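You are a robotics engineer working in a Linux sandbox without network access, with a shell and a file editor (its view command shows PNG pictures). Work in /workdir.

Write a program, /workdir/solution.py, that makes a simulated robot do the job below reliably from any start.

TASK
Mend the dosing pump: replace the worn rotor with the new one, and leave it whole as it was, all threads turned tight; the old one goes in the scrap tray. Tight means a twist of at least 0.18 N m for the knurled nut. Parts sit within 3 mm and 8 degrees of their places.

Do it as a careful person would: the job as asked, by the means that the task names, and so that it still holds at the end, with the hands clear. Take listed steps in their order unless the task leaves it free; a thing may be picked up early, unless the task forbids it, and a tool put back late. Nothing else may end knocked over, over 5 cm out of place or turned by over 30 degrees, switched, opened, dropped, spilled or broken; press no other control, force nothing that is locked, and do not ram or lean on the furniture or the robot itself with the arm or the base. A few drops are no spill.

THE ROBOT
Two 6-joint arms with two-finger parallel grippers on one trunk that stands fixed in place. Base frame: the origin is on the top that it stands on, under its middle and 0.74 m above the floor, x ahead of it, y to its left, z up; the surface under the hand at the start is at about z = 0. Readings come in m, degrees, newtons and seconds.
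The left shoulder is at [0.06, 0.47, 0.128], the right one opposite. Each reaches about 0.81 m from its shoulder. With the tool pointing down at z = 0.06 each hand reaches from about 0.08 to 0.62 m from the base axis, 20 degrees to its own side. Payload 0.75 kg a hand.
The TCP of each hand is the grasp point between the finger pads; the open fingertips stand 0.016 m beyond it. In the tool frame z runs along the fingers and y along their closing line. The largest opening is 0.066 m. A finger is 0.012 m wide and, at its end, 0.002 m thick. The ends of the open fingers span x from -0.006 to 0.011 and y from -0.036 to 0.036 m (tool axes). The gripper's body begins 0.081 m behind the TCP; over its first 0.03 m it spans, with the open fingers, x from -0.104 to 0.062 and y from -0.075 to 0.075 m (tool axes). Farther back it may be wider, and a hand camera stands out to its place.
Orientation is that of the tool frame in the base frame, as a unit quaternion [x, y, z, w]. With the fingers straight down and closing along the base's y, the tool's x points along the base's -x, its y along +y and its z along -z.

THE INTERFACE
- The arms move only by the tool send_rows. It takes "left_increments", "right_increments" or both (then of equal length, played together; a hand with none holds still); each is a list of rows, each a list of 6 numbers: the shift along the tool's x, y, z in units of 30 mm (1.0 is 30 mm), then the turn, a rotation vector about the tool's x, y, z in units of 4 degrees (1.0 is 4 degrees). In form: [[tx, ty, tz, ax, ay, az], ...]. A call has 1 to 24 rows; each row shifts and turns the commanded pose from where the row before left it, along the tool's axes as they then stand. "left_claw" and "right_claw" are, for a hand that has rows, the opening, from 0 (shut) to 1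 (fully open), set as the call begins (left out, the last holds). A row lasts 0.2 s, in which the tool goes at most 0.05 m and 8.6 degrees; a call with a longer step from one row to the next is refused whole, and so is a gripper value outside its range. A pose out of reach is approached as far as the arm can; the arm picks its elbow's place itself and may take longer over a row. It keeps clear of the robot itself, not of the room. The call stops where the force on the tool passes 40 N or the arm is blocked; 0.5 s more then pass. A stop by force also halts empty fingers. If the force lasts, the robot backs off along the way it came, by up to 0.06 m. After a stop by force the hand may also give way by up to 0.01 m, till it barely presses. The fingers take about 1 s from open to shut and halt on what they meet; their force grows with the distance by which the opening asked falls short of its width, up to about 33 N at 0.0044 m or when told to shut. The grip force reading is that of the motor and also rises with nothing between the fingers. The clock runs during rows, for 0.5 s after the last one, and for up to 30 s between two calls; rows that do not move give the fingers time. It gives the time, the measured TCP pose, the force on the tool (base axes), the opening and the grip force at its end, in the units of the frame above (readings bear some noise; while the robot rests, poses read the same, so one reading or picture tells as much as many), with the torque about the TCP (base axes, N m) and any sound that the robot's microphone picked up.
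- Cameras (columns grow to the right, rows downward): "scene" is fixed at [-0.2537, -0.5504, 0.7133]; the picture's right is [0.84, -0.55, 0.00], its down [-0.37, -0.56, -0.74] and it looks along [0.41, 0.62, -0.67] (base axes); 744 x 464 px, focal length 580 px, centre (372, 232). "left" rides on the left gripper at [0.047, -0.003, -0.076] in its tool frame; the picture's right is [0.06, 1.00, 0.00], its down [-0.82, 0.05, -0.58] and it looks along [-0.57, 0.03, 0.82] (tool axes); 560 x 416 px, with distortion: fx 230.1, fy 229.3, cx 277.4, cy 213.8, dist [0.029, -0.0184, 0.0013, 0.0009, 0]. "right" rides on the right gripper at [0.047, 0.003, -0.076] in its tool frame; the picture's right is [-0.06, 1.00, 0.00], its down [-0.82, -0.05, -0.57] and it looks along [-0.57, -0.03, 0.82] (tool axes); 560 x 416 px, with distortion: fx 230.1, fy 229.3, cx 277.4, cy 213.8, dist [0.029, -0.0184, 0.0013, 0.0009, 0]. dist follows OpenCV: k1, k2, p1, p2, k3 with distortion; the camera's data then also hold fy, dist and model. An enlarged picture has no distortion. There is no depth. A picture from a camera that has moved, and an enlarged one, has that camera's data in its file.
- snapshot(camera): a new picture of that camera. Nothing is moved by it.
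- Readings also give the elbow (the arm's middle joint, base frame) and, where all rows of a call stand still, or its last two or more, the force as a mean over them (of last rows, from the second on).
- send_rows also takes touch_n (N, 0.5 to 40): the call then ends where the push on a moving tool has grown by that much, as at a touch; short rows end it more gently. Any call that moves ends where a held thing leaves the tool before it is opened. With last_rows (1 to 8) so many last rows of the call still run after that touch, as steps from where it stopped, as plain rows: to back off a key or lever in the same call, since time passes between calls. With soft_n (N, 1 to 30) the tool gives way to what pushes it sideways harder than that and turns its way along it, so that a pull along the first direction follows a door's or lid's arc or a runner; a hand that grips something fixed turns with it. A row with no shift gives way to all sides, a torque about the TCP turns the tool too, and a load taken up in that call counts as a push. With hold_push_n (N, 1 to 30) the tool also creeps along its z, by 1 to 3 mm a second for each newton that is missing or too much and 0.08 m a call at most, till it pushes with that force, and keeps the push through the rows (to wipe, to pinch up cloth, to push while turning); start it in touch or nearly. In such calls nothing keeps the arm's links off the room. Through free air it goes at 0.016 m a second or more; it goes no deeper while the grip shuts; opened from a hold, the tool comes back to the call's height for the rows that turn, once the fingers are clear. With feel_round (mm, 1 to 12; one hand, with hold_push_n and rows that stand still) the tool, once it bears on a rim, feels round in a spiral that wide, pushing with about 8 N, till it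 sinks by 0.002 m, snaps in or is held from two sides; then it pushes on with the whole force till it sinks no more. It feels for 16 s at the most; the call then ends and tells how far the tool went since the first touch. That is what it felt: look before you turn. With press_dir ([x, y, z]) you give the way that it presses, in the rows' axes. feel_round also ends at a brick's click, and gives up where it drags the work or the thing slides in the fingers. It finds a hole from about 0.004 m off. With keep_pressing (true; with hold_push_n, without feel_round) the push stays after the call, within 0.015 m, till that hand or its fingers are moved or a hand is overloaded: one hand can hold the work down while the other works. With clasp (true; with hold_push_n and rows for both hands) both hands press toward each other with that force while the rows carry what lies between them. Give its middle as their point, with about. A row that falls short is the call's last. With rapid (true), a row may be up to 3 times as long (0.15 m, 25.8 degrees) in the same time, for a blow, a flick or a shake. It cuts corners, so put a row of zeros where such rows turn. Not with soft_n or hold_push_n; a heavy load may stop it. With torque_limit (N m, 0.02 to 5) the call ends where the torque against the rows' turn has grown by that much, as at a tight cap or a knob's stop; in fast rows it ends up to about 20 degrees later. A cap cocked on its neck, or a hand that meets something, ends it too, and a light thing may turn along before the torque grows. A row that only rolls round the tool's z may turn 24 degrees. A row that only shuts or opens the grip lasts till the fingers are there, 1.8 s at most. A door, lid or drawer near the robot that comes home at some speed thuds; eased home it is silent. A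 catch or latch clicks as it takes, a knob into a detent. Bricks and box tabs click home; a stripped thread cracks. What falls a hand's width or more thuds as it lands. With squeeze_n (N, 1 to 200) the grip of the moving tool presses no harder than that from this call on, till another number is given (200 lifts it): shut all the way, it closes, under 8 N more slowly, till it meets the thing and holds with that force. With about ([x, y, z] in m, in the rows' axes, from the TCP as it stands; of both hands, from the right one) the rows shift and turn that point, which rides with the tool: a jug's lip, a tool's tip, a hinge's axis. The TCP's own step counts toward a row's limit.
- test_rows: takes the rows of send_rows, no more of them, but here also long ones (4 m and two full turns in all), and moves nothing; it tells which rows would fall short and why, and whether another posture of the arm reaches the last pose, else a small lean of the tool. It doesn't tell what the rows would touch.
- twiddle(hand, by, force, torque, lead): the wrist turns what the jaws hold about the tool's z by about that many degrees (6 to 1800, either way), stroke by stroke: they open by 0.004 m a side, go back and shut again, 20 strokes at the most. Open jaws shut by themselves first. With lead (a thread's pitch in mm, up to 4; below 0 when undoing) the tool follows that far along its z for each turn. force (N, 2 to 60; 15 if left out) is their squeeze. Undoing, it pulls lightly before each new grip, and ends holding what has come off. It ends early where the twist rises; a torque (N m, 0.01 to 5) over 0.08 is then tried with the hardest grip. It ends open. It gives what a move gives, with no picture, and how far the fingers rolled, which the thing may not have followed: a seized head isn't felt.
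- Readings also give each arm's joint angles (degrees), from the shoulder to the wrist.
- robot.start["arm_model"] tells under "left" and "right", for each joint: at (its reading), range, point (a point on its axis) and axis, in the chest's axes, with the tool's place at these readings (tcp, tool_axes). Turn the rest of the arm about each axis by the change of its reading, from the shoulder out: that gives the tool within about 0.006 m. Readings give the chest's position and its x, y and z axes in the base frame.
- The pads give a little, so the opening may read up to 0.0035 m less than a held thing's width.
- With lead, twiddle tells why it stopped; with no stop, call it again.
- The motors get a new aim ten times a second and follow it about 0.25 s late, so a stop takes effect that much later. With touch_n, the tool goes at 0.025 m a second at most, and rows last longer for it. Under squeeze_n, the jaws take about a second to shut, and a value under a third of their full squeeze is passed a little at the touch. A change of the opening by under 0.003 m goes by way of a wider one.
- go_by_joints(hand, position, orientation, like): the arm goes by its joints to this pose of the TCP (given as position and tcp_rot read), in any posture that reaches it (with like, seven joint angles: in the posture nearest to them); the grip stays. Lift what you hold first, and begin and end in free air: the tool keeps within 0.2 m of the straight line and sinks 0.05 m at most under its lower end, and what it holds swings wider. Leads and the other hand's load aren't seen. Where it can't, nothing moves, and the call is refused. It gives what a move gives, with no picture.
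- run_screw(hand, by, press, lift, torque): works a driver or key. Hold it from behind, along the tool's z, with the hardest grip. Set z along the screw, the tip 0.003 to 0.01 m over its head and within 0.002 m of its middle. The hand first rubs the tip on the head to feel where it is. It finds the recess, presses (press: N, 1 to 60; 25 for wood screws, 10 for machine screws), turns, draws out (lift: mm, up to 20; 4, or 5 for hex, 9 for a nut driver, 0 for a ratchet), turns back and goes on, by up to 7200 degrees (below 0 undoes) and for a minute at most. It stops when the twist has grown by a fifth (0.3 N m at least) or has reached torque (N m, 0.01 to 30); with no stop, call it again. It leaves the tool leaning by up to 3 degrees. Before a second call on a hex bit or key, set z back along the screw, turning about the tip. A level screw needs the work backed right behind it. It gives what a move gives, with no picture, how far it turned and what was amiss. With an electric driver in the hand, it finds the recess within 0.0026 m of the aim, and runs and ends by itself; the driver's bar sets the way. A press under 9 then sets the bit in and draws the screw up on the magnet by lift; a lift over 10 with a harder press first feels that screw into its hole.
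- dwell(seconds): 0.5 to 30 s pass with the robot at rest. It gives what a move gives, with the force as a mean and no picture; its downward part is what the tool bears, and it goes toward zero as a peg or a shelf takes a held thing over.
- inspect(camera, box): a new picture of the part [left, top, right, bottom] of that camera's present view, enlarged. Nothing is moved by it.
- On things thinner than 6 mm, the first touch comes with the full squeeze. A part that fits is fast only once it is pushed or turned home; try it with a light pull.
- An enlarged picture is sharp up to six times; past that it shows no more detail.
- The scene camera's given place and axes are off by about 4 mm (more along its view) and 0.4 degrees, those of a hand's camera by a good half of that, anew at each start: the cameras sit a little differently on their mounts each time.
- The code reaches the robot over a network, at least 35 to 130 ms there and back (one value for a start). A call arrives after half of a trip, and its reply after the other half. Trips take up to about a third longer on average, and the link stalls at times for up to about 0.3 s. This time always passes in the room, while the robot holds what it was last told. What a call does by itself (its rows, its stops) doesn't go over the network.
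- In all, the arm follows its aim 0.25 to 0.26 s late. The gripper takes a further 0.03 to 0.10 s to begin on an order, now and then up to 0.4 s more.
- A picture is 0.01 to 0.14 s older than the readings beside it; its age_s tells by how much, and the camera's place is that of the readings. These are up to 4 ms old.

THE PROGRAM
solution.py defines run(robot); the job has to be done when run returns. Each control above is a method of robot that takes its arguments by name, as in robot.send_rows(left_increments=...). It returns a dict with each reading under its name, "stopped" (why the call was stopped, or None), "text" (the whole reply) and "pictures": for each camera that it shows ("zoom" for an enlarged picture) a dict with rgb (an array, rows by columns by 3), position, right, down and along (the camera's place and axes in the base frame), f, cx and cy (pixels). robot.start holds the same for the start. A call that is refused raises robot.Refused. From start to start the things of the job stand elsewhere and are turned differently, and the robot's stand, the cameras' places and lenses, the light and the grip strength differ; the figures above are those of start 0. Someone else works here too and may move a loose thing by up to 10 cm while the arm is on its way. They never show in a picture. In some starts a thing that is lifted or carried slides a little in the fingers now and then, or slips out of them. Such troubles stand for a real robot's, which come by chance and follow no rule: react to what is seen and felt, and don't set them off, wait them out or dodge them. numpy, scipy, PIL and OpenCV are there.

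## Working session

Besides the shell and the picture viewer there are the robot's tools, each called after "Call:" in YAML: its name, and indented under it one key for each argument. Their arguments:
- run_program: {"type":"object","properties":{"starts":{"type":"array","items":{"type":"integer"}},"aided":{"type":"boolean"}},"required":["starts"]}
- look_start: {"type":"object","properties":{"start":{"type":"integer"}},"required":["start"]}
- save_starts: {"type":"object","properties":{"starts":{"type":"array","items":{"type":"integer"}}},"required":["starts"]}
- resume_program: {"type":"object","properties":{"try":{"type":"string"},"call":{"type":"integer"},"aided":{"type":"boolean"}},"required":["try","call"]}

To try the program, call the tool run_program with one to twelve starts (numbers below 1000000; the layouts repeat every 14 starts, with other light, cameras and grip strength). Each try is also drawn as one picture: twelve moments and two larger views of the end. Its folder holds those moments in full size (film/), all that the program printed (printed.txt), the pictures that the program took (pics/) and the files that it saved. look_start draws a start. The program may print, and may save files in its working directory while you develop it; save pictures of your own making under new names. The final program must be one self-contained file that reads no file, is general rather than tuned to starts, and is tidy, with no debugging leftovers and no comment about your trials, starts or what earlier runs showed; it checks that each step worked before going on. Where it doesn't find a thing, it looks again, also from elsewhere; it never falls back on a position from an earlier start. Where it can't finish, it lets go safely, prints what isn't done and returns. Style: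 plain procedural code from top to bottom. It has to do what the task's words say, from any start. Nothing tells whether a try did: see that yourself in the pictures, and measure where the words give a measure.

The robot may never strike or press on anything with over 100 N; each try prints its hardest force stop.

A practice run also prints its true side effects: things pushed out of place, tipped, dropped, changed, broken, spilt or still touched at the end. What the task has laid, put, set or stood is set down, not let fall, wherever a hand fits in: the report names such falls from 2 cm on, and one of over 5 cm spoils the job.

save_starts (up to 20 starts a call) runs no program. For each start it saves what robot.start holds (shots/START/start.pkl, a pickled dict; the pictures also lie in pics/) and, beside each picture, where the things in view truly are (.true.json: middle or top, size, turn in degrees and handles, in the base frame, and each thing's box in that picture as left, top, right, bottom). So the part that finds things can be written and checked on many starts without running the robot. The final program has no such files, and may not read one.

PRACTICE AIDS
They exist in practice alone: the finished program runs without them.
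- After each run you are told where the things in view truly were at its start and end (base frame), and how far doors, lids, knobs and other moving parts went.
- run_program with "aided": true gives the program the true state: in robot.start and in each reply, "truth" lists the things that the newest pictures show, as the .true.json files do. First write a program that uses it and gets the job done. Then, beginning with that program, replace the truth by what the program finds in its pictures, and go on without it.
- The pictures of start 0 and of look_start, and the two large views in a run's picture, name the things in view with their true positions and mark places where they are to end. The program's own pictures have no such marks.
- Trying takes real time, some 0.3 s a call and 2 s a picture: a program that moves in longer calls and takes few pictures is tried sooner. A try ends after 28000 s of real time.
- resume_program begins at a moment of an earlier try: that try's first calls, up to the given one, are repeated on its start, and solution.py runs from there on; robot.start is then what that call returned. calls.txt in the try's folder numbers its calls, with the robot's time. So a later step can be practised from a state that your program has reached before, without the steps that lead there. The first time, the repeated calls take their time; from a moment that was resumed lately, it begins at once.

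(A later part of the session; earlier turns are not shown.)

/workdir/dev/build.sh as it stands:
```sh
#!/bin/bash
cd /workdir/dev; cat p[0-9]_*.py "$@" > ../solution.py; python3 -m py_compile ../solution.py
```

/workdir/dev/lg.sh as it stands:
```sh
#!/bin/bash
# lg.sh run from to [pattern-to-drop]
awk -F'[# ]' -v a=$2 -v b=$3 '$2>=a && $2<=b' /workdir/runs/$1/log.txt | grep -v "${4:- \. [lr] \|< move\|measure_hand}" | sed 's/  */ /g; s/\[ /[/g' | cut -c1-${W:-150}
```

Call:
run_program:
  starts: [724,710,717,703,716,702,718,704,725,711,721,720]
  aided: true

```text
start 724: the program ran to its end; ended at 1343 s after 801 calls; force stops 0; side effects: none; picture: runs/044_start724/film.png
truly, at the start (base frame, m): dosing pump middle [0.157, 0.036, 0.05], turned 79.0 degrees; new rotor middle [0.038, -0.274, 0.02], turned 145.0 degrees; pump cover middle [0.157, 0.036, 0.094], turned 79.0 degrees; knurled nut middle [0.148, -0.009, 0.104], turned 79.0 degrees; knurled nut middle [0.166, 0.081, 0.104], turned 79.0 degrees; worn rotor middle [0.157, 0.036, 0.082], turned 79.0 degrees; scrap tray top [0.064, 0.274, 0.004], turned 97.0 degrees; scrap tray middle [0.064, 0.274, 0.015], turned 97.0 degrees; spares tray middle [0.103, -0.258, 0.007], turned 111.0 degrees
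truly, at the end (base frame, m): dosing pump middle [0.156, 0.034, 0.05], turned 78.0 degrees; new rotor middle [0.155, 0.034, 0.082], turned 78.0 degrees; pump cover middle [0.155, 0.034, 0.094], turned 78.0 degrees; knurled nut middle [0.146, -0.011, 0.104], turned -64.0 degrees; knurled nut middle [0.165, 0.079, 0.104], turned 17.0 degrees; worn rotor middle [0.061, 0.272, 0.02], turned 96.0 degrees; scrap tray top [0.064, 0.274, 0.004], turned 97.0 degrees; spares tray middle [0.103, -0.258, 0.007], turned 111.0 degrees; scrap tray middle [0.064, 0.274, 0.015], turned 97.0 degrees
#299 498s LAY [67.2 154.6 -0.5 y-101.6 t0.0] [80.9 98.0 6.6 y-29.9 t73.0] old -inf
#363 620s LAID [79.7 98.5 5.6 y-62.8 t73.9] off[ 2.6  2.7 -1.1] -8 TRUE TILT 74
#368 628s TROUBLE the nut is not where it was @ fasten mount bring take take see_resting
#572 969s LAY [127.6 -98.5 1.8 y108.3 t0.0] [89.8 -79.0 13.0 y-160.6 t90.0] old -inf
#628 1066s LAID [90.8 -84.2 8.3 y20.1 t80.9] off[ 0.8  2.5 -0.2] -3 TRUE TILT 74
#633 1074s TROUBLE the nut is not where it was @ fasten mount bring take take see_resting
#801 1343s END pics 231 real 1890

start 710: the program ran to its end; ended at 1242 s after 778 calls; force stops 0; side effects: none; picture: runs/044_start710/film.png
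truly, at the start (base frame, m): dosing pump middle [0.157, 0.036, 0.05], turned 79.0 degrees; new rotor middle [0.038, -0.274, 0.02], turned 145.0 degrees; pump cover middle [0.157, 0.036, 0.094], turned 79.0 degrees; knurled nut middle [0.148, -0.009, 0.104], turned 79.0 degrees; knurled nut middle [0.166, 0.081, 0.104], turned 79.0 degrees; worn rotor middle [0.157, 0.036, 0.082], turned 79.0 degrees; scrap tray top [0.064, 0.274, 0.004], turned 97.0 degrees; spares tray middle [0.103, -0.258, 0.007], turned 111.0 degrees; scrap tray middle [0.064, 0.274, 0.015], turned 97.0 degrees
truly, at the end (base frame, m): dosing pump middle [0.157, 0.037, 0.05], turned 79.0 degrees; new rotor middle [0.157, 0.036, 0.082], turned 79.0 degrees; pump cover middle [0.159, 0.036, 0.094], turned 79.0 degrees; knurled nut middle [0.149, -0.008, 0.104], turned -37.0 degrees; knurled nut middle [0.166, 0.082, 0.104], turned 39.0 degrees; worn rotor middle [0.06, 0.273, 0.02], turned 97.0 degrees; scrap tray top [0.064, 0.274, 0.004], turned 97.0 degrees; spares tray middle [0.103, -0.258, 0.007], turned 111.0 degrees; scrap tray middle [0.064, 0.274, 0.015], turned 97.0 degrees
#317 511s LAY [67.1 152.7 0.2 y-101.5 t0.0] [119.1 186.7 6.6 y-74.2 t73.0] old -inf
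#381 611s LAID [118.8 188.1 5.8 y-74.2 t73.5] off[ 2.2  2.1 -0.7] 11 TRUE TILT 73
#386 618s TROUBLE the nut is not where it was @ fasten mount bring take take see_resting
#536 848s LAY [119.6 -98.0 1.1 y108.6 t0.0] [84.7 -66.5 6.6 y-124.4 t73.0] old -inf
#600 962s LAID [85.4 -68.4 6.3 y-124.4 t73.3] off[-1.1  1.1 -0.1] -4 TRUE TILT 74
#605 970s TROUBLE the nut is not where it was @ fasten mount bring take take see_resting
#778 1241s END pics 214 real 1756

start 717: the program ran to its end; ended at 1254 s after 746 calls; force stops 0; side effects: none; picture: runs/044_start717/film.png
truly, at the start (base frame, m): dosing pump middle [0.162, 0.021, 0.05], turned 76.0 degrees; new rotor middle [0.141, -0.222, 0.02], turned 77.0 degrees; pump cover middle [0.162, 0.021, 0.094], turned 76.0 degrees; knurled nut middle [0.151, -0.023, 0.104], turned 76.0 degrees; knurled nut middle [0.174, 0.066, 0.104], turned 76.0 degrees; worn rotor middle [0.162, 0.021, 0.082], turned 76.0 degrees; scrap tray top [0.081, 0.266, 0.004], turned 100.0 degrees; scrap tray middle [0.081, 0.266, 0.015], turned 100.0 degrees; spares tray middle [0.088, -0.266, 0.007], turned 104.0 degrees
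truly, at the end (base frame, m): dosing pump middle [0.161, 0.024, 0.05], turned 75.0 degrees; new rotor middle [0.16, 0.024, 0.082], turned 75.0 degrees; pump cover middle [0.161, 0.024, 0.094], turned 75.0 degrees; knurled nut middle [0.149, -0.021, 0.104], turned 158.0 degrees; knurled nut middle [0.173, 0.068, 0.104], turned -108.0 degrees; worn rotor middle [0.084, 0.269, 0.02], turned 100.0 degrees; scrap tray top [0.081, 0.266, 0.004], turned 100.0 degrees; spares tray middle [0.088, -0.266, 0.007], turned 104.0 degrees; scrap tray middle [0.081, 0.266, 0.015], turned 100.0 degrees
#312 516s LAY [135.8 155.9 0.1 y-104.4 t0.0] [73.1 177.9 13.0 y41.8 t90.0] old -inf
#372 629s LAID [72.8 176.5 13.5 y131.5 t90.0] off[1.2 0.7 0.5] -1 TRUE TILT 90
#377 636s TROUBLE the nut is not where it was @ fasten mount bring take take see_resting
#526 887s LAY [110.8 -114.9 0.4 y105.6 t0.0] [35.8 -77.5 6.6 y-79.9 t73.0] old -inf
#587 991s TROUBLE the nut met something as it was set down @ f put_down
#602 1020s LAID [52.9 -223.5 12.0 y-104.1 t73.2] off[-2.5 -2.2  1.6] 8 TRUE TILT 74
#607 1027s TROUBLE the nut is not where it was @ fasten mount bring take take see_resting
#746 1254s END pics 213 real 1790

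start 703: the program ran to its end; ended at 1406 s after 857 calls; force stops 0; side effects: none; picture: runs/044_start703/film.png
truly, at the start (base frame, m): dosing pump middle [0.162, 0.021, 0.05], turned 76.0 degrees; pump cover middle [0.162, 0.021, 0.094], turned 76.0 degrees; knurled nut middle [0.151, -0.023, 0.104], turned 76.0 degrees; knurled nut middle [0.174, 0.066, 0.104], turned 76.0 degrees; worn rotor middle [0.162, 0.021, 0.082], turned 76.0 degrees; scrap tray top [0.081, 0.266, 0.004], turned 100.0 degrees; scrap tray middle [0.081, 0.266, 0.015], turned 100.0 degrees; spares tray middle [0.088, -0.266, 0.007], turned 104.0 degrees
truly, at the end (base frame, m): dosing pump middle [0.162, 0.021, 0.05], turned 75.0 degrees; new rotor middle [0.163, 0.022, 0.082], turned 75.0 degrees; pump cover middle [0.162, 0.022, 0.094], turned 74.0 degrees; knurled nut middle [0.15, -0.023, 0.104], turned 133.0 degrees; knurled nut middle [0.174, 0.066, 0.104], turned -179.0 degrees; worn rotor middle [0.082, 0.273, 0.02], turned 100.0 degrees; scrap tray top [0.081, 0.266, 0.004], turned 100.0 degrees; spares tray middle [0.088, -0.266, 0.007], turned 104.0 degrees; scrap tray middle [0.081, 0.266, 0.015], turned 100.0 degrees
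#254 442s TROUBLE the new rotor is not where it was @ mount bring take take see_resting
#338 548s LAY [134.8 158.8 0.7 y-104.2 t0.0] [73.7 80.0 13.0 y96.3 t90.0] old -inf
#403 653s LAID [74.7 79.6 12.5 y-171.2 t89.7] off[ 3.4 -0.5 -0.4] 2 TRUE TILT 90
#408 660s TROUBLE the nut is not where it was @ fasten mount bring take take see_resting
#607 991s LAY [120.4 -116.0 0.8 y105.5 t0.0] [60.3 -72.8 13.0 y-161.4 t90.0] old -inf
#679 1114s LAID [60.9 -82.4 13.1 y-129.1 t75.0] off[ 3.3 -3.9  6.1] 6 TRUE TILT 74
#684 1122s TROUBLE the nut is not where it was @ fasten mount bring take take see_resting
#857 1406s END pics 231 real 2023

start 716: the program ran to its end; ended at 1459 s after 842 calls; force stops 0; side effects: none; picture: runs/044_start716/film.png
truly, at the start (base frame, m): dosing pump middle [0.155, 0.002, 0.05], turned -87.0 degrees; new rotor middle [0.13, 0.276, 0.02], turned -150.0 degrees; pump cover middle [0.155, 0.002, 0.094], turned -87.0 degrees; knurled nut middle [0.153, 0.048, 0.104], turned -87.0 degrees; knurled nut middle [0.158, -0.044, 0.104], turned -87.0 degrees; worn rotor middle [0.155, 0.002, 0.082], turned -87.0 degrees; scrap tray top [0.163, -0.218, 0.004], turned -108.0 degrees; dosing pump leaflet middle [0.394, -0.037, 0.133], turned -91.0 degrees; scrap tray middle [0.163, -0.218, 0.015], turned -108.0 degrees; spares tray middle [0.109, 0.272, 0.007], turned -99.0 degrees
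truly, at the end (base frame, m): dosing pump middle [0.156, 0.003, 0.05], turned -87.0 degrees; new rotor middle [0.156, 0.003, 0.082], turned -87.0 degrees; pump cover middle [0.156, 0.002, 0.094], turned -87.0 degrees; knurled nut middle [0.153, 0.049, 0.104], turned 65.0 degrees; knurled nut middle [0.158, -0.043, 0.104], turned 31.0 degrees; worn rotor middle [0.156, -0.219, 0.02], turned -107.0 degrees; scrap tray top [0.163, -0.217, 0.004], turned -108.0 degrees; spares tray middle [0.109, 0.272, 0.007], turned -99.0 degrees; scrap tray middle [0.163, -0.217, 0.015], turned -108.0 degrees
#317 534s LAY [251.8 -122.8 0.8 y63.9 t0.0] [158.4 -114.7 6.6 y130.7 t73.0] old -inf
#379 644s LAID [157.0 -118.8 5.2 y-18.5 t72.8] off[ 3.3  0.1 -1.1] -10 TRUE TILT 73
#384 651s TROUBLE the nut is not where it was @ fasten mount bring take take see_resting
#403 716s TROUBLE the nut is not where it was @ fasten mount bring take take see_resting
#571 995s LAY [244.0 161.4 -0.5 y-56.2 t0.0] [327.5 218.0 6.6 y1.2 t73.0] old -inf
#636 1107s LAID [326.4 217.0 3.9 y-178.8 t73.2] off[-0.2  0.9 -2.6] -3 TRUE TILT 74
#641 1114s TROUBLE the nut is not where it was @ fasten mount bring take take see_resting
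#673 1187s STOP left ['stopped in row 4 (left hand): the held thing left the tool; the commanded pose is now the measured one']
#673 1187s TROUBLE the fingers did not get hold of the nut @ fasten mount bring take take
#842 1459s END pics 247 real 2136

start 702: the program ran to its end; ended at 1451 s after 807 calls; force stops 0; side effects: none; picture: runs/044_start702/film.png
truly, at the start (base frame, m): dosing pump middle [0.155, 0.002, 0.05], turned -87.0 degrees; new rotor middle [0.13, 0.276, 0.02], turned -150.0 degrees; pump cover middle [0.155, 0.002, 0.094], turned -87.0 degrees; knurled nut middle [0.153, 0.048, 0.104], turned -87.0 degrees; knurled nut middle [0.158, -0.044, 0.104], turned -87.0 degrees; worn rotor middle [0.155, 0.002, 0.082], turned -87.0 degrees; scrap tray top [0.163, -0.218, 0.004], turned -108.0 degrees; dosing pump leaflet middle [0.394, -0.037, 0.133], turned -91.0 degrees; scrap tray middle [0.163, -0.218, 0.015], turned -108.0 degrees; spares tray middle [0.109, 0.272, 0.007], turned -99.0 degrees
truly, at the end (base frame, m): dosing pump middle [0.156, 0.004, 0.05], turned -87.0 degrees; new rotor middle [0.156, 0.004, 0.082], turned -87.0 degrees; pump cover middle [0.155, 0.005, 0.094], turned -87.0 degrees; knurled nut middle [0.154, 0.05, 0.104], turned -120.0 degrees; knurled nut middle [0.158, -0.042, 0.104], turned -111.0 degrees; worn rotor middle [0.161, -0.212, 0.02], turned -108.0 degrees; scrap tray top [0.163, -0.217, 0.004], turned -108.0 degrees; scrap tray middle [0.163, -0.217, 0.015], turned -108.0 degrees
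#308 541s LAY [249.3 -117.6 0.3 y93.8 t0.0] [140.4 -109.5 6.6 y70.9 t73.0] old -inf
#378 660s LAID [140.1 -111.6 5.9 y102.0 t73.1] off[ 1.2 -1.8 -0.5] -2 TRUE TILT 73
#383 667s TROUBLE the nut is not where it was @ fasten mount bring take take see_resting
#403 735s TROUBLE the nut is not where it was @ fasten mount bring take take see_resting
#417 776s TROUBLE the nut is not where it was @ fasten mount bring take take see_resting
#580 1054s LAY [232.0 160.2 0.4 y-26.4 t0.0] [252.5 93.6 13.0 y-75.5 t90.0] old -inf
#641 1164s LAID [250.9 97.0 12.2 y104.6 t89.5] off[ 0.7 -0.9 -0.7] 1 TRUE TILT 90
#647 1174s TROUBLE the nut is not where it was @ fasten mount bring take take see_resting
#807 1450s END pics 241 real 2076

start 718: the program ran to its end; ended at 1310 s after 793 calls; force stops 0; side effects: none; picture: runs/044_start718/film.png
truly, at the start (base frame, m): dosing pump middle [0.165, -0.005, 0.05], turned -91.0 degrees; new rotor middle [0.183, 0.173, 0.02], turned 94.0 degrees; pump cover middle [0.165, -0.005, 0.094], turned -91.0 degrees; knurled nut middle [0.166, 0.041, 0.104], turned -91.0 degrees; knurled nut middle [0.165, -0.051, 0.104], turned -91.0 degrees; worn rotor middle [0.165, -0.005, 0.082], turned -91.0 degrees; scrap tray top [0.154, -0.222, 0.004], turned -89.0 degrees; dosing pump leaflet middle [0.408, -0.062, 0.133], turned -96.0 degrees; scrap tray middle [0.154, -0.222, 0.015], turned -89.0 degrees; spares tray middle [0.156, 0.247, 0.007], turned -96.0 degrees
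truly, at the end (base frame, m): dosing pump middle [0.165, -0.005, 0.05], turned -91.0 degrees; new rotor middle [0.165, -0.005, 0.082], turned 88.0 degrees; pump cover middle [0.164, -0.006, 0.094], turned -91.0 degrees; knurled nut middle [0.166, 0.041, 0.104], turned 95.0 degrees; knurled nut middle [0.165, -0.051, 0.104], turned 73.0 degrees; worn rotor middle [0.154, -0.228, 0.02], turned -178.0 degrees; scrap tray top [0.154, -0.222, 0.004], turned -89.0 degrees; spares tray middle [0.156, 0.247, 0.007], turned -96.0 degrees; scrap tray middle [0.154, -0.222, 0.015], turned -89.0 degrees
#318 514s LAY [274.7 -49.4 0.5 y89.4 t0.0] [302.9 36.6 6.6 y16.0 t73.0] old -inf
#387 634s LAID [303.0 38.8 6.3 y65.9 t72.0] off[-0.8  2.5  0.1] 3 TRUE TILT 72
#392 642s TROUBLE the nut is not where it was @ fasten mount bring take take see_resting
#556 919s LAY [283.8 155.3 1.3 y-150.8 t0.0] [351.5 198.7 13.0 y22.9 t90.0] old -inf
#624 1040s LAID [350.7 199.6 12.7 y115.8 t89.5] off[-5.1  4.2 -0.2] 3 TRUE TILT 90
#630 1049s TROUBLE the nut is not where it was @ fasten mount bring take take see_resting
#793 1310s END pics 218 real 1891

start 704: the program ran to its end; ended at 1450 s after 816 calls; force stops 0; side effects: none; picture: runs/044_start704/film.png
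truly, at the start (base frame, m): dosing pump middle [0.165, -0.005, 0.05], turned -91.0 degrees; new rotor middle [0.183, 0.172, 0.02], turned 94.0 degrees; pump cover middle [0.165, -0.005, 0.094], turned -91.0 degrees; knurled nut middle [0.166, 0.041, 0.104], turned -91.0 degrees; knurled nut middle [0.165, -0.051, 0.104], turned -91.0 degrees; worn rotor middle [0.165, -0.005, 0.082], turned -91.0 degrees; scrap tray top [0.154, -0.222, 0.004], turned -89.0 degrees; dosing pump leaflet middle [0.408, -0.062, 0.133], turned -96.0 degrees; scrap tray middle [0.154, -0.222, 0.015], turned -89.0 degrees; spares tray middle [0.156, 0.247, 0.007], turned -96.0 degrees
truly, at the end (base frame, m): dosing pump middle [0.164, -0.005, 0.05], turned -90.0 degrees; new rotor middle [0.164, -0.006, 0.082], turned 89.0 degrees; pump cover middle [0.163, -0.006, 0.094], turned -90.0 degrees; knurled nut middle [0.164, 0.041, 0.104], turned 56.0 degrees; knurled nut middle [0.164, -0.051, 0.104], turned 20.0 degrees; worn rotor middle [0.155, -0.217, 0.02], turned -88.0 degrees; scrap tray top [0.154, -0.222, 0.004], turned -89.0 degrees; scrap tray middle [0.154, -0.222, 0.015], turned -89.0 degrees
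#327 570s LAY [274.8 -41.5 1.0 y89.1 t0.0] [267.6 20.5 13.0 y-98.2 t90.0] old -inf
#391 693s TROUBLE the nut is not where it was @ f put_down see_resting
#397 708s LAID [267.6 16.8 19.6 y18.4 t90.0] off[-4.   1.   8.6] 3 TRUE TILT 74
#402 716s TROUBLE the nut is not where it was @ fasten mount bring take take see_resting
#584 1022s LAY [285.5 153.1 1.2 y-150.9 t0.0] [354.7 200.5 13.0 y16.8 t90.0] old -inf
#652 1152s LAID [354.3 200.4 12.4 y106.4 t89.9] off[-3.  -0.6 -0.6] -1 TRUE TILT 90
#658 1164s TROUBLE the nut is not where it was @ fasten mount bring take take see_resting
#816 1450s END pics 223 real 1973

start 725: the program ran to its end; ended at 1359 s after 772 calls; force stops 0; side effects: none; picture: runs/044_start725/film.png
truly, at the start (base frame, m): dosing pump middle [0.153, 0.019, 0.05], turned -60.0 degrees; new rotor middle [0.191, 0.245, 0.02], turned -132.0 degrees; pump cover middle [0.153, 0.019, 0.094], turned -60.0 degrees; knurled nut middle [0.13, 0.059, 0.104], turned -60.0 degrees; knurled nut middle [0.176, -0.021, 0.104], turned -60.0 degrees; worn rotor middle [0.153, 0.019, 0.082], turned -60.0 degrees; scrap tray top [0.142, -0.216, 0.004], turned -115.0 degrees; dosing pump leaflet middle [0.392, -0.064, 0.133], turned -93.0 degrees; spares tray middle [0.119, 0.278, 0.007], turned -91.0 degrees; scrap tray middle [0.142, -0.216, 0.015], turned -115.0 degrees
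truly, at the end (base frame, m): dosing pump middle [0.155, 0.016, 0.05], turned -61.0 degrees; new rotor middle [0.154, 0.016, 0.082], turned -62.0 degrees; pump cover middle [0.156, 0.015, 0.094], turned -61.0 degrees; knurled nut middle [0.132, 0.056, 0.104], turned -112.0 degrees; knurled nut middle [0.177, -0.024, 0.104], turned 82.0 degrees; worn rotor middle [0.142, -0.213, 0.02], turned -114.0 degrees; scrap tray top [0.142, -0.216, 0.004], turned -115.0 degrees; spares tray middle [0.119, 0.278, 0.007], turned -91.0 degrees; scrap tray middle [0.142, -0.216, 0.015], turned -115.0 degrees
#297 527s LAY [247.3 -94.2 0.4 y59.9 t0.0] [271.4 -14.4 6.6 y126.4 t73.0] old -inf
#363 646s LAID [270.4 -14.4 5.2 y-86.0 t73.5] off[ 1.9 -3.9 -1.3] -5 TRUE TILT 73
#368 654s TROUBLE the nut is not where it was @ fasten mount bring take take see_resting
#419 745s TRUTH MOVED dosing pump leaflet [0.393, -0.065, 0.133] -93.0 -> [0.396, -0.066, 0.133] -94.0
#528 936s LAY [252.3 119.1 -0.0 y-60.2 t0.0] [253.7 55.8 6.6 y-19.0 t73.0] old -inf
#600 1063s LAID [252.6 60.1 6.2 y129.3 t73.0] off[ 3.1 -1.9 -0.3] -4 TRUE TILT 73
#605 1070s TROUBLE the nut is not where it was @ fasten mount bring take take see_resting
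#772 1359s END pics 219 real 1916

start 711: the program ran to its end; ended at 1429 s after 802 calls; force stops 0; side effects: none; picture: runs/044_start711/film.png
truly, at the start (base frame, m): dosing pump middle [0.153, 0.019, 0.05], turned -60.0 degrees; new rotor middle [0.191, 0.245, 0.02], turned -132.0 degrees; pump cover middle [0.153, 0.019, 0.094], turned -60.0 degrees; knurled nut middle [0.13, 0.059, 0.104], turned -60.0 degrees; knurled nut middle [0.176, -0.021, 0.104], turned -60.0 degrees; worn rotor middle [0.153, 0.019, 0.082], turned -60.0 degrees; scrap tray top [0.142, -0.216, 0.004], turned -115.0 degrees; dosing pump leaflet middle [0.392, -0.063, 0.133], turned -93.0 degrees; scrap tray middle [0.142, -0.216, 0.015], turned -115.0 degrees; spares tray middle [0.119, 0.278, 0.007], turned -91.0 degrees
truly, at the end (base frame, m): dosing pump middle [0.153, 0.017, 0.05], turned -61.0 degrees; new rotor middle [0.153, 0.018, 0.082], turned -61.0 degrees; pump cover middle [0.153, 0.017, 0.094], turned -61.0 degrees; knurled nut middle [0.131, 0.058, 0.104], turned 58.0 degrees; knurled nut middle [0.175, -0.023, 0.104], turned -11.0 degrees; worn rotor middle [0.143, -0.218, 0.02], turned -114.0 degrees; scrap tray top [0.142, -0.216, 0.004], turned -115.0 degrees; spares tray middle [0.119, 0.278, 0.007], turned -91.0 degrees; scrap tray middle [0.142, -0.216, 0.015], turned -115.0 degrees
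#298 519s LAY [245.9 -91.4 0.8 y60.1 t0.0] [224.1 -136.0 13.0 y-97.6 t90.0] old -inf
#370 655s LAID [228.3 -134.2 7.9 y112.8 t73.4] off[1.3 3.1 1.4] -7 TRUE TILT 73
#375 662s TROUBLE the nut is not where it was @ fasten mount bring take take see_resting
#532 934s LAY [251.9 122.9 0.2 y-60.3 t0.0] [242.9 66.6 13.0 y-57.3 t90.0] old -inf
#602 1072s LAID [245.7 65.5 13.2 y-151.4 t89.4] off[2.4 3.  0.4] -3 TRUE TILT 90
#607 1079s TROUBLE the nut is not where it was @ fasten mount bring take take see_resting
#623 1127s TROUBLE the nut is not where it was @ fasten mount bring take take see_resting
#802 1428s END pics 242 real 2104

start 721: the program ran to its end; ended at 1405 s after 820 calls; force stops 0; side effects: none; picture: runs/044_start721/film.png
truly, at the start (base frame, m): dosing pump middle [0.15, 0.032, 0.05], turned -80.0 degrees; new rotor middle [0.178, 0.308, 0.02], turned -164.0 degrees; pump cover middle [0.15, 0.032, 0.094], turned -80.0 degrees; knurled nut middle [0.141, 0.077, 0.104], turned -80.0 degrees; knurled nut middle [0.158, -0.014, 0.104], turned -80.0 degrees; worn rotor middle [0.15, 0.032, 0.082], turned -80.0 degrees; scrap tray top [0.18, -0.251, 0.004], turned -97.0 degrees; dosing pump leaflet middle [0.404, -0.022, 0.133], turned -83.0 degrees; spares tray middle [0.148, 0.256, 0.007], turned -83.0 degrees; scrap tray middle [0.18, -0.251, 0.015], turned -97.0 degrees
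truly, at the end (base frame, m): dosing pump middle [0.149, 0.033, 0.05], turned -80.0 degrees; new rotor middle [0.15, 0.032, 0.082], turned 100.0 degrees; pump cover middle [0.149, 0.033, 0.094], turned -80.0 degrees; knurled nut middle [0.141, 0.078, 0.104], turned 1.0 degrees; knurled nut middle [0.157, -0.012, 0.104], turned 74.0 degrees; worn rotor middle [0.182, -0.263, 0.02], turned -96.0 degrees; scrap tray top [0.179, -0.257, 0.004], turned -96.0 degrees; scrap tray middle [0.179, -0.257, 0.015], turned -96.0 degrees
#323 549s LAY [215.8 -102.7 1.0 y70.0 t0.0] [161.2 -139.0 13.0 y39.8 t90.0] old -inf
#387 666s TRUTH MOVED scrap tray [0.18, -0.251, 0.015] -97.0 -> [0.179, -0.257, 0.015] -96.0
#391 677s LAID [162.7 -138.6 11.2 y-48.8 t88.2] off[-0.4  6.2 -1.3] 2 TRUE TILT 90
#396 684s TROUBLE the nut is not where it was @ fasten mount bring take take see_resting
#410 720s TROUBLE the nut is not where it was @ fasten mount bring take take see_resting
#450 791s TROUBLE the nut met something as it was set down @ fasten mount bring put_down
#581 1004s LAY [261.5 132.2 1.5 y-50.2 t0.0] [242.2 101.1 13.0 y-84.6 t90.0] old -inf
#597 1038s TRUTH MOVED dosing pump leaflet [0.404, -0.022, 0.133] -83.0 -> [0.407, -0.021, 0.133] -83.0
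#649 1127s LAID [242.5 98.9 12.6 y-177.9 t89.4] off[-0.2  3.4 -0.3] -4 TRUE TILT 90
#655 1137s TROUBLE the nut is not where it was @ fasten mount bring take take see_resting
#820 1405s END pics 231 real 2057

start 720: the program ran to its end; ended at 1093 s after 672 calls; force stops 0; side effects: none; picture: runs/044_start720/film.png
truly, at the start (base frame, m): dosing pump middle [0.118, -0.117, 0.05], turned -92.0 degrees; new rotor middle [0.139, 0.131, 0.02], turned 121.0 degrees; pump cover middle [0.118, -0.117, 0.094], turned -92.0 degrees; knurled nut middle [0.12, -0.071, 0.104], turned -92.0 degrees; knurled nut middle [0.117, -0.163, 0.104], turned -92.0 degrees; worn rotor middle [0.118, -0.117, 0.082], turned -92.0 degrees; scrap tray top [0.243, -0.354, 0.004], turned -118.0 degrees; scrap tray middle [0.243, -0.354, 0.015], turned -118.0 degrees
truly, at the end (base frame, m): dosing pump middle [0.117, -0.123, 0.05], turned -94.0 degrees; new rotor middle [0.117, -0.123, 0.082], turned 85.0 degrees; pump cover middle [0.117, -0.122, 0.094], turned -95.0 degrees; knurled nut middle [0.113, -0.169, 0.104], turned -141.0 degrees; knurled nut middle [0.12, -0.077, 0.104], turned -152.0 degrees; worn rotor middle [0.242, -0.359, 0.02], turned -118.0 degrees; scrap tray top [0.243, -0.354, 0.004], turned -118.0 degrees; scrap tray middle [0.243, -0.354, 0.015], turned -118.0 degrees
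#324 518s LAY [246.8 -173.2 0.9 y58.3 t0.0] [231.7 -126.3 6.6 y-151.2 t73.0] old -inf
#384 615s LAID [228.7 -128.4 5.8 y-151.2 t73.2] off[ 0.8 -1.6 -0.6] -14 TRUE TILT 73
#389 622s TROUBLE the nut is not where it was @ fasten mount bring take take see_resting
#489 786s LAY [249.8 -80.5 0.7 y58.3 t0.0] [262.8 -116.5 13.0 y41.0 t90.0] old -inf
#494 803s TROUBLE the nut is not where it was @ f bring take take see_resting
#499 814s LAID [249.8 -80.5 0.7 y28.3 t0.0] off[29.8 33.5  5.5] -15 TRUE TILT 73
#504 822s TROUBLE the nut is not where it was @ fasten mount bring take take see_resting
#672 1092s END pics 196 real 1616
```

```bash
cd /workdir; (cd dev; ./build.sh); W=170 dev/lg.sh 044_start702 384 432 " \. [lr] \|< move\|measure_hand\|settle\|travel\|calibrate\|see pump" | head -60; echo; W=170 dev/lg.sh 044_start716 655 676 "< move\|measure_hand\|settle\|travel\|calibrate\|see pump" | tail -22 | cut -c1-200; grep -h GRIP runs/044*/log.txt | awk '{print $5,$6}' | sort | uniq -c
```

```text
#384 667s TRUTH [('dosing pump', [0.155, 0.002, 0.05], -87.0, 0), ('new rotor', [0.155, 0.002, 0.082], -87.0, 0), ('pump cover', [0.154, 0.003, 0.094], -87.0, 0), ('knurl
#384 667s > get_clear
#386 672s > find_again nut
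#386 672s > find nut [249.3 -117.6] 140
#389 677s see nut 0.22/0.41 [164.3 -117.6 2.0 y40.7 t0.0] moved [0.1 0.7 -0. ] [0. -0. 1.5] off[11.3 -2.6 6.7] -3 TRUE TILT 73
#389 677s see nut 0.53/0.31 [167.1 -117.5 8.6 y21.2 t75.2] moved [2.4 -4.9 15.9] [-2.5 -50.2 -4.7] off[10.3 -17.2 1.6] 7 TRUE TILT 73
#389 677s see nut 0.70/0.34 [174.6 -118.4 15.0 y-104.5 t86.3] moved [7.8 0. 22.1] [-1.7 -145.4 -4.6] off[6.6 1.3 5. ] 1 TRUE TILT 73
#389 677s see nut 0.31/0.30 [161.9 -120.2 33.6 y-67.0 t0.1] moved [-3.3 -0.1 -0.1] [-0.1 -0.1 -74.8] off[8.9 -5.2 6.8] 9 TRUE TILT 73
#390 677s see nut 0.23/0.65 [166.7 -200.4 1.8 y12.7 t0.0] moved [-4.7 -4.8 -0.2] [-0. 0. 11.7] off[13.7 -85.4 6.6] -1 TRUE TILT 73
#390 677s see nut 0.35/0.46 [143.6 -210.1 7.9 y115.9 t75.8] moved [-27.7 -9.5 28.8] [12.7 57.1 34.3] off[3.8 -102.8 0.8] 12 TRUE TILT 73
#390 677s see nut 0.67/0.32 [174.9 -209.5 15.5 y-13.6 t89.3] moved [3.6 0.5 29.6] [-18.2 -100.3 13.8] off[6.4 -91.3 4.7] 2 TRUE TILT 73
#390 677s see nut 0.24/0.86 [167.2 -202.9 33.5 y-10.4 t0.1] moved [-4.1 7.4 -0. ] [0.2 0. -169.6] off[14.1 -87.9 6.8] 6 TRUE TILT 73
#391 677s see nut 0.22/0.61 [200.4 -44.8 2.0 y13.7 t0.0] moved [-0.2 0.2 0. ] [0. 0. 0.] off[47.4 70.2 6.8] -0 TRUE TILT 73
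#391 677s see nut 0.45/0.44 [179.9 -36.8 8.5 y93.7 t76.3] moved [-18.4 -1. 3.2] [2.7 78.3 21.5] off[42.2 79.2 1.3] -10 TRUE TILT 73
#391 677s see nut 0.73/0.50 [185.7 -22.5 16.8 y-180.0 t88.7] moved [-9.6 1.8 -9.3] [13. 80.1 17.4] off[48.5 93.4 6.1] -14 TRUE TILT 73
#391 677s see nut 0.34/0.40 [200.0 -42.6 33.5 y174.3 t0.0] moved [-0.1 -2.3 0. ] [0. 0. 18.4] off[47. 72.4 6.7] 10 TRUE TILT 73
#392 677s see nut 0.13/0.37 [321.6 -139.7 2.0 y52.2 t0.0] moved [0.7 1. -0. ] [-0. 0. 0.3] off[168.6 -24.7 6.7] 8 TRUE TILT 73
#392 677s see nut 0.00/0.00 [309.7 -131.0 8.6 y50.9 t73.0] moved [0. -0. 0.] [-0. 0. -0.] off[168.4 -25.5 2.2] 7 TRUE TILT 73
#392 677s see nut 0.26/0.44 [297.2 -117.4 15.3 y158.0 t89.1] moved [2.6 0.3 -18.3] [1. 22.3 10.1] off[159.3 -7. 4.5] -6 TRUE TILT 73
#392 677s see nut 0.00/0.00 [321.9 -140.9 33.5 y-129.1 t0.0] moved [0. 0. 0.] [0. -0. 0.] off[168.9 -25.9 6.8] 7 TRUE TILT 73
#396 693s see nut 0.23/0.38 [165.9 -121.8 2.0 y-4.6 t0.0] moved [1.2 0.7 0. ] [0. -0. 7.2] off[12.9 -6.8 6.8] 11 TRUE TILT 73
#396 693s see nut 0.33/0.38 [168.6 -116.5 8.6 y-123.6 t75.9] moved [2.6 -2.7 8.9] [-25.9 -154.2 -39.6] off[15.4 13.8 1.4] 12 TRUE TILT 73
#396 693s see nut 0.46/0.34 [172.8 -113.6 15.0 y-14.7 t88.3] moved [6.1 -0. 5.5] [-1.7 -5.8 0. ] off[14.8 -13.5 4.4] 1 TRUE TILT 73
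#396 693s see nut 0.33/0.21 [162.5 -119.1 33.5 y-125.9 t0.1] moved [-2.8 -2.6 0. ] [0. 0.1 -66.8] off[9.5 -4.1 6.7] 10 TRUE TILT 73
#397 693s see nut 0.25/0.64 [199.1 -50.2 1.9 y13.7 t0.0] moved [0.1 1.4 -0.1] [-0. 0. -0.] off[46.1 64.8 6.7] -0 TRUE TILT 73
#397 693s see nut 0.37/0.78 [193.1 -46.0 8.6 y118.8 t71.2] moved [-4.8 -2.6 8.6] [4.9 74.1 32.3] off[55. 69. 2.7] 15 TRUE TILT 73
#397 693s see nut 0.40/0.83 [192.7 -46.7 14.8 y178.4 t89.7] moved [-5.3 -0.2 9.6] [6.7 73.9 8.3] off[55.5 67.4 3.7] 14 TRUE TILT 73
#397 693s see nut 0.28/0.67 [201.8 -48.6 33.5 y40.9 t0.1] moved [3.1 -2.3 0. ] [-0.2 -0.1 151.8] off[48.7 66.4 6.7] -3 TRUE TILT 73
#398 693s see nut 0.29/0.51 [166.4 -199.3 2.1 y49.0 t0.0] moved [-0.9 3.7 0.1] [0. -0. -2.9] off[13.4 -84.3 6.9] 5 TRUE TILT 73
#398 693s see nut 0.42/0.36 [141.1 -208.4 8.6 y64.2 t78.0] moved [-24. 0.5 -1.8] [5. 14.2 3.4] off[2.1 -99.8 0.8] -10 TRUE TILT 73
#398 693s see nut 0.43/0.58 [148.9 -211.4 15.2 y160.7 t89.6] moved [-21.4 0.2 6. ] [1.5 22.1 10. ] off[11. -101. 4.3] -3 TRUE TILT 73
#398 693s see nut 0.24/0.54 [166.9 -207.1 33.5 y101.2 t0.0] moved [-6.7 1.6 -0. ] [0. 0. 129.8] off[13.9 -92.1 6.8] -3 TRUE TILT 73
#398 693s < has_tint True
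#398 693s < find True [148.9 -211.4 15.2 y160.7 t89.6]
#398 693s > mount nut 100
#398 693s > bring nut ([258.9 -301.4 0.0 y-86.4 t0.0] [48.9 -181.4 0.0 y-86.4 t0.0] [248.9 -331.4 0.0 y-86.4 t0.0] [258.9 -121.4 0.0 y-86.4 t0.0])
#398 693s GRIP right 95 25
#398 693s > take nut None
#403 735s see nut 0.28/0.63 [146.4 -206.4 15.2 y32.8 t88.4] moved [4. -0.7 -3.9] [-1.3 -1.6 -12.3] off[8.3 -96.4 4.6] -11 TRUE TILT 73
#403 735s TROUBLE the nut is not where it was @ fasten mount bring take take see_resting
#404 735s TRUTH [('dosing pump', [0.155, 0.002, 0.05], -87.0, 0), ('new rotor', [0.155, 0.002, 0.082], -87.0, 0), ('pump cover', [0.154, 0.003, 0.094], -87.0, 0), ('knurl
#404 735s > get_clear
#406 740s > find_again nut
#406 740s > find nut [148.9 -211.4] 140
#410 748s see nut 0.21/0.89 [152.0 -127.5 1.9 y6.4 t0.0] moved [1.2 0.2 -0.1] [-0. -0. -7.3] off[-1. -12.5 6.6] -8 TRUE TILT 73
#410 748s see nut 0.41/0.89 [147.8 -142.1 8.6 y-140.3 t71.3] moved [-6.1 -8.4 27.5] [26.9 152.6 54.7] off[-2.7 -12.3 2.7] -4 TRUE TILT 73
#410 748s see nut 0.43/0.58 [165.6 -109.9 14.9 y81.2 t89.9] moved [18.3 -0.1 1.3] [-0. -35.1 0.3] off[6.6 -9.4 3.9] 7 TRUE TILT 73
#410 748s see nut 0.26/0.72 [157.1 -124.0 33.5 y42.0 t0.1] moved [7. -2.6 0. ] [0.1 -0. 150.7] off[4.1 -9. 6.7] -2 TRUE TILT 73
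#411 748s see nut 0.22/0.99 [160.8 -213.3 2.3 y63.3 t0.0] moved [-7.8 -5.2 0.3] [-0. -0. 11.4] off[7.8 -98.3 7.1] -11 TRUE TILT 73
#411 748s see nut 0.46/0.58 [144.7 -207.0 8.6 y72.4 t73.2] moved [-12.9 -1.3 4.3] [0.1 21.5 6.2] off[6.1 -96.3 2.1] -2 TRUE TILT 73
#411 748s see nut 0.33/0.62 [169.8 -205.0 14.9 y79.7 t89.2] moved [4.5 -0.1 22.7] [-5. -65.5 9.3] off[12.8 -105.2 3.6] 6 TRUE TILT 73
#411 748s see nut 0.25/0.62 [161.9 -220.6 33.5 y-67.6 t0.0] moved [-12.6 10.8 0. ] [-0. -0. -61.5] off[8.9 -105.6 6.7] 8 TRUE TILT 73
#412 748s see nut 0.24/1.00 [160.6 -213.7 2.2 y35.1 t0.0] moved [-2.8 2.5 0.2] [-0. -0. 8.7] off[7.6 -98.7 7. ] -9 TRUE TILT 73
#412 748s see nut 0.47/0.67 [145.7 -210.0 8.7 y74.4 t72.1] moved [-14.7 -1. 3.4] [-0.7 46. 14.7] off[7. -99.2 2.5] 0 TRUE TILT 73
#412 748s see nut 0.21/0.83 [201.6 -224.6 15.1 y-12.4 t89.1] moved [29.5 0.1 40.8] [-22.3 -129. 11.6] off[33.4 -105.6 3.8] 4 TRUE TILT 73
#412 748s see nut 0.24/0.59 [162.5 -221.0 33.6 y106.9 t0.0] moved [-4.2 4.9 -0.1] [-0. -0. 98.6] off[9.5 -106. 6.8] 3 TRUE TILT 73
#413 748s see nut 0.18/0.86 [174.6 -134.8 2.1 y-31.9 t0.0] moved [0.9 -2.7 0.1] [-0. 0. -7.4] off[21.6 -19.8 6.8] 14 TRUE TILT 73
#413 748s see nut 0.44/0.84 [147.7 -143.4 9.1 y-139.2 t71.9] moved [-19.7 -10.5 36.2] [-27.5 -149.7 -43.4] off[-2.8 -13.7 3. ] -3 TRUE TILT 73
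#413 748s see nut 0.42/0.69 [164.9 -110.4 15.0 y171.0 t89.3] moved [-18.4 -0. 0.5] [0.7 6. -0.2] off[6.6 -10.3 3.8] 7 TRUE TILT 73
#413 748s see nut 0.24/0.71 [157.7 -124.6 33.4 y-96.2 t0.1] moved [-18.7 0.6 0.1] [-0.1 -0.1 -109.3] off[4.7 -9.6 6.7] 10 TRUE TILT 73

#659 1173s . l 21 pos [316.2 197.9 111.7] q [32.3 -3.3 0. 124.2 40.3 46.2 102.9] F [10.1 -5.9 -2.4] Mz -0.20 o 38.2 
#660 1174s . l 3 pos [316.7 200.2 76. ] q [31.8 1. 0. 127.2 45.4 41.5 95.8] F [1.1 0.6 4.9] Mz -0.22 o 38.2 
#662 1174s see nut 0.55/0.68 [326.9 202.4 13.7 y-70.2 t87.7] moved [6.8 -1.2 -2.4] [-1.9 -3.7 -8.1] off[0.4 -14.4 3.4] -14 TRUE TILT 74
#663 1177s . l 6 pos [322.2 199.5 42.5] q [29.3 7.6 0. 128.3 56. 40.6 78.9] F [0.7 -0.7 3.8] Mz -0.09 o 38.2 
#664 1178s . l 1 pos [323.1 200.2 48.8] q [29.3 6.5 0. 128.3 55.3 40.6 79.1] F [8. -4.8 -5.1] Mz -0.05 o 38.2 
#665 1178s . l 1 pos [322.7 201.3 45.1] q [28.9 7.2 0. 128.3 55.6 41.1 78.3] F [-2.8 1.2 2.9] Mz -0.05 o 38.2 
#666 1178s see nut 0.51/0.69 [326.4 201.2 14.2 y73.8 t85.7] moved [-0.5 0.4 1.2] [-2. -0.1 12. ] off[-0.1 -15.5 4.4] 10 TRUE TILT 74
#667 1180s . l 4 pos [322.4 198.7 23.8] q [28.3 11.1 0. 129.8 64.2 39.6 68.3] F [1.8 -1.1 4.3] Mz -0.25 o 38.2 
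#668 1180s see nut 0.42/0.71 [326.8 201.3 15.3 y17.5 t81.2] moved [0.4 1. -0. ] [-4.5 0. 1.4] off[0.2 -15.3 6.7] 14 TRUE TILT 74
#669 1182s . l 2 pos [322.7 198. 24.6] q [26.2 12.2 0. 131.3 72.5 42.2 58.3] F [0.9 -1.3 4.5] Mz 0.07 o 38.2 
#670 1183s . l 5 {'squeeze_n': 200, 'left_claw': 0.0} pos [322.5 198. 24.7] q [26.2 12.1 0. 131.4 72.9 42.2 58.5] F [4.5 -1.8 0.5] Mz -0.02 o 24.5 
#671 1185s . l 5 {'squeeze_n': 200, 'left_claw': 0.58} pos [322.9 197.6 25.2] q [26.2 12.1 0. 131.4 73.3 42.1 58.5] F [4.3 -1.7 -4.2] Mz -0.07 o 38.5 
#672 1186s . l 1 pos [324.3 197.4 32.5] q [26.2 10.9 0. 131.5 72.7 42.1 59.8] F [2.8 -1.1 -8. ] Mz 0.21 o 38.5 
#673 1187s . l 5 {'squeeze_n': 200, 'left_claw': 0.0} pos [326.8 196.5 39.1] q [26. 10. 0. 131.5 73.4 42.4 59.6] F [1.7 -0.1 0.5] Mz -0.11 o 0.2 ['stopped in row 4 (left 
#673 1187s STOP left ['stopped in row 4 (left hand): the held thing left the tool; the commanded pose is now the measured one']
#673 1187s TROUBLE the fingers did not get hold of the nut @ fasten mount bring take take
#674 1187s TRUTH [('dosing pump', [0.156, 0.002, 0.05], -87.0, 0), ('new rotor', [0.156, 0.003, 0.082], -88.0, 0), ('pump cover', [0.156, 0.002, 0.094], -87.0, 0), ('knur
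#674 1187s > get_clear
#675 1189s . l 5 {'squeeze_n': 200, 'left_claw': 0.55} pos [326.6 196.6 38.9] q [26. 10. 0. 131.5 73.3 42.4 59.7] F [0.8 0.1 1. ] Mz -0.16 o 36.2 
#676 1193s . l 16 pos [324.6 203.2 126.5] q [25.7 -3.3 0. 125.8 54.8 50.6 84.8] F [2. -1.5 -6.4] Mz 0.22 o 36.2 
#676 1193s > find_again nut
#676 1193s > find nut [326.8 201.3] 140
      6 125 13
     28 35 25
     21 55 25
      1 70 13
     11 73 31.5
     11 75 25
      1 90 31.5
      6 95 13
     17 95 25
```

```bash
cd /workdir; for a in "716 385 403" "711 608 623" "721 397 410"; do set -- $a; echo == $1; W=170 dev/lg.sh 044_start$1 $2 $3 " \. [lr] \|< move\|measure_hand\|settle\|travel\|calibrate\|see pump\|has_tint" | tail -9; done; echo; W=190 dev/lg.sh 044_start721 432 450 "measure_hand\|settle\|travel\|calibrate\|see pump\| \. [lr] " | tail -22
```

```text
== 716
#399 680s see nut 0.45/0.70 [195.1 -29.8 14.9 y177.8 t89.7] moved [-12.1 -0.1 -1. ] [8.8 98.3 7.1] off[45.8 78.1 3.8] 6 TRUE TILT 73
#399 680s see nut 0.24/0.71 [204.8 -46.5 33.5 y116.5 t0.1] moved [1.1 -2.5 -0. ] [-0.1 -0. 50.7] off[39.8 62.5 6.8] 5 TRUE TILT 73
#399 680s < find True [183.7 -113.3 8.4 y178.2 t75.2]
#399 680s > mount nut 100
#399 680s > bring nut ([253.7 -123.3 0.0 y-86.2 t0.0] [223.7 -113.3 0.0 y-86.2 t0.0] [263.7 -93.3 0.0 y-86.2 t0.0] [263.7 -63.3 0.0 y-86.2 t0.0])
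#399 680s GRIP right 75 25
#399 680s > take nut None
#403 716s see nut 0.34/1.00 [182.9 -114.1 7.4 y32.7 t71.8] moved [-0.7 0.9 -0.9] [3.3 -0.7 0.2] off[16.9 9.8 1.3] 11 TRUE TILT 73
#403 716s TROUBLE the nut is not where it was @ fasten mount bring take take see_resting
== 711
#619 1100s see nut 0.70/0.69 [194.3 12.6 14.1 y-140.2 t86.2] moved [-16.4 -0.9 19.8] [24.9 129.9 5.9] off[-22. -33.7 0.1] 8 TRUE TILT 90
#619 1100s see nut 0.21/0.56 [212.2 12.1 33.4 y169.3 t0.2] moved [1.1 0.6 0.1] [-0.1 -0.1 -2. ] off[-17.8 -41.9 4.7] -13 TRUE TILT 90
#619 1100s < find True [227.3 56.8 15.3 y33.8 t89.8]
#619 1100s > mount nut 100
#619 1100s > bring nut ([257.3 106.8 0.0 y-60.5 t0.0] [247.3 136.8 0.0 y-60.5 t0.0] [257.3 76.8 0.0 y-60.5 t0.0] [267.3 156.8 0.0 y-60.5 t0.0])
#619 1100s GRIP left 95 13
#619 1100s > take nut None
#623 1127s see nut 0.42/1.00 [228.8 55.5 17.5 y101.0 t87.2] moved [2. 2.2 -0.5] [2.5 -3. -0. ] off[-14.9 -6.3 3.7] 9 TRUE TILT 90
#623 1127s TROUBLE the nut is not where it was @ fasten mount bring take take see_resting
== 721
#405 694s see nut 0.32/0.63 [347.4 -140.7 15.6 y-2.9 t89.7] moved [5.6 0.6 26.5] [-8.2 -91.1 7.6] off[158.6 16.7 2.7] -12 TRUE TILT 90
#405 694s see nut 0.17/0.94 [329.9 -106.2 33.5 y161.5 t0.0] moved [-11.9 -23.8 -0. ] [-0. -0. 18.5] off[156.9 50.8 4.8] 2 TRUE TILT 90
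#405 694s < find True [156.9 -149.2 8.4 y14.5 t66.9]
#405 694s > mount nut 100
#405 694s > bring nut ([156.9 -129.2 0.0 y-80.0 t0.0] [186.9 -129.2 0.0 y-80.0 t0.0] [186.9 -99.2 0.0 y-80.0 t0.0] [216.9 -99.2 0.0 y-80.0 t0.0])
#405 694s GRIP right 73 31.5
#405 694s > take nut None
#410 720s see nut 0.24/0.73 [158.5 -150.3 8.3 y18.8 t66.5] moved [1.7 -0.4 0.8] [-0.5 -0.8 11.2] off[-16.4 -7.6 1.6] 10 TRUE TILT 90
#410 720s TROUBLE the nut is not where it was @ fasten mount bring take take see_resting

#440 776s see nut 0.13/0.86 [245.2 -97.5 39.3 y17.9 t89.2] moved [0.2 0.1 2.6] [0.8 -0. 4.2] off[-4.3 6.9 8.1] -4 TRUE TILT 125
#440 776s see nut 0.19/0.86 [244.9 -97.1 37.9 y53.6 t84.9] moved [-0.2 1.7 2.9] [5.1 -1.5 3.9] off[-4.7 7.7 5.5] 2 TRUE TILT 125
#440 776s see nut 0.21/0.87 [245.4 -97.4 33.7 y86.5 t85.0] moved [0.2 0.5 2.4] [4.9 -1.3 -0.1] off[-4.1 7.3 1.3] 5 TRUE TILT 125
#440 776s see nut 0.17/0.92 [245.8 -93.7 30.1 y18.8 t87.8] moved [-3.4 0. 1.5] [2.2 -0.3 11.9] off[-3.8 10.7 -1.5] -3 TRUE TILT 125
#440 776s see nut 0.10/0.92 [244.9 -99.0 46.3 y13.1 t89.7] moved [1.6 0.1 3.1] [0.3 -0.3 3.8] off[-4.6 5.5 15.2] -9 TRUE TILT 125
#441 776s see nut 0.19/0.92 [242.3 -93.5 40.8 y108.5 t89.3] moved [-4.2 -1.3 4.8] [0.7 0.7 -1.3] off[-7.2 10.7 9.6] -4 TRUE TILT 125
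#441 776s see nut 0.22/0.91 [243.8 -92.4 38.2 y161.0 t83.4] moved [-5.1 -0.9 3.2] [6.4 2.8 -12.2] off[-5.5 11.4 5.4] -11 TRUE TILT 125
#441 776s see nut 0.25/0.92 [245.3 -100.5 38.2 y158.8 t84.9] moved [3.2 2. 3. ] [5.2 -1.4 -10.2] off[-4.2 4.4 5.8] -13 TRUE TILT 125
#441 776s see nut 0.14/0.86 [247.8 -96.4 32.2 y-80.7 t87.2] moved [-0.5 -1. -0.1] [-2.7 1.7 -1.2] off[-1.6 7.5 1.9] -13 TRUE TILT 125
#441 776s see nut 0.24/0.92 [246.2 -100.2 32.3 y149.8 t83.4] moved [3.1 2.1 2.1] [6.5 2.7 -8.5] off[-3.2 3.6 -0.5] 8 TRUE TILT 125
#441 776s see nut 0.15/0.94 [240.2 -96.3 46.8 y-166.6 t89.4] moved [-1.8 0.6 7.4] [-0.8 1.3 -16. ] off[-9.3 7.8 16. ] -9 TRUE TILT 125
#441 776s < check_grasp grasp [-0.2 -0.1 0.6 0.1 1.4 -0.2]
#442 781s < move [244.5 -97.6 40.1 y9.6 t3.3] for [242.0 -97.8 37.3 y9.8 t3.6] part [248.2 -96.9 27.8 y144.4 t89.7]
#443 782s < move [244.9 -97.3 39.0 y9.5 t3.2] for [242.0 -97.8 37.3 y9.8 t3.6] part [248.6 -96.6 26.7 y147.9 t89.5]
#444 782s < move [245.1 -97.4 38.3 y9.4 t3.3] for [242.0 -97.8 37.3 y9.8 t3.6] part [248.7 -96.7 26.0 y150.3 t89.6]
#445 784s < move [245.4 -97.5 37.2 y9.5 t3.2] for [242.0 -97.8 17.3 y9.8 t3.6] part [249.1 -96.8 24.9 y147.3 t89.5]
#446 785s < move [245.0 -98.0 37.2 y9.5 t3.4] for [242.0 -97.8 17.3 y9.8 t3.6] part [248.6 -97.4 25.0 y144.8 t89.8]
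#447 786s < move [243.5 -100.8 36.9 y9.8 t3.9] for [242.0 -97.8 17.3 y9.8 t3.6] part [247.0 -100.3 24.6 y-27.9 t89.7]
#448 787s < move [244.0 -101.6 35.4 y10.1 t4.7] for [242.0 -97.8 17.3 y9.8 t3.6] part [247.4 -101.3 23.0 y-31.1 t89.0]
#449 789s < move [245.2 -101.5 33.5 y9.8 t4.3] for [242.0 -97.8 17.3 y9.8 t3.6] part [248.7 -101.1 21.2 y-34.6 t89.3]
#450 791s < move [244.5 -102.0 63.2 y9.6 t4.8] for [245.2 -101.5 63.5 y9.8 t4.3] part [247.9 -101.7 50.8 y-35.8 t88.9]
#450 791s TROUBLE the nut met something as it was set down @ fasten mount bring put_down
```

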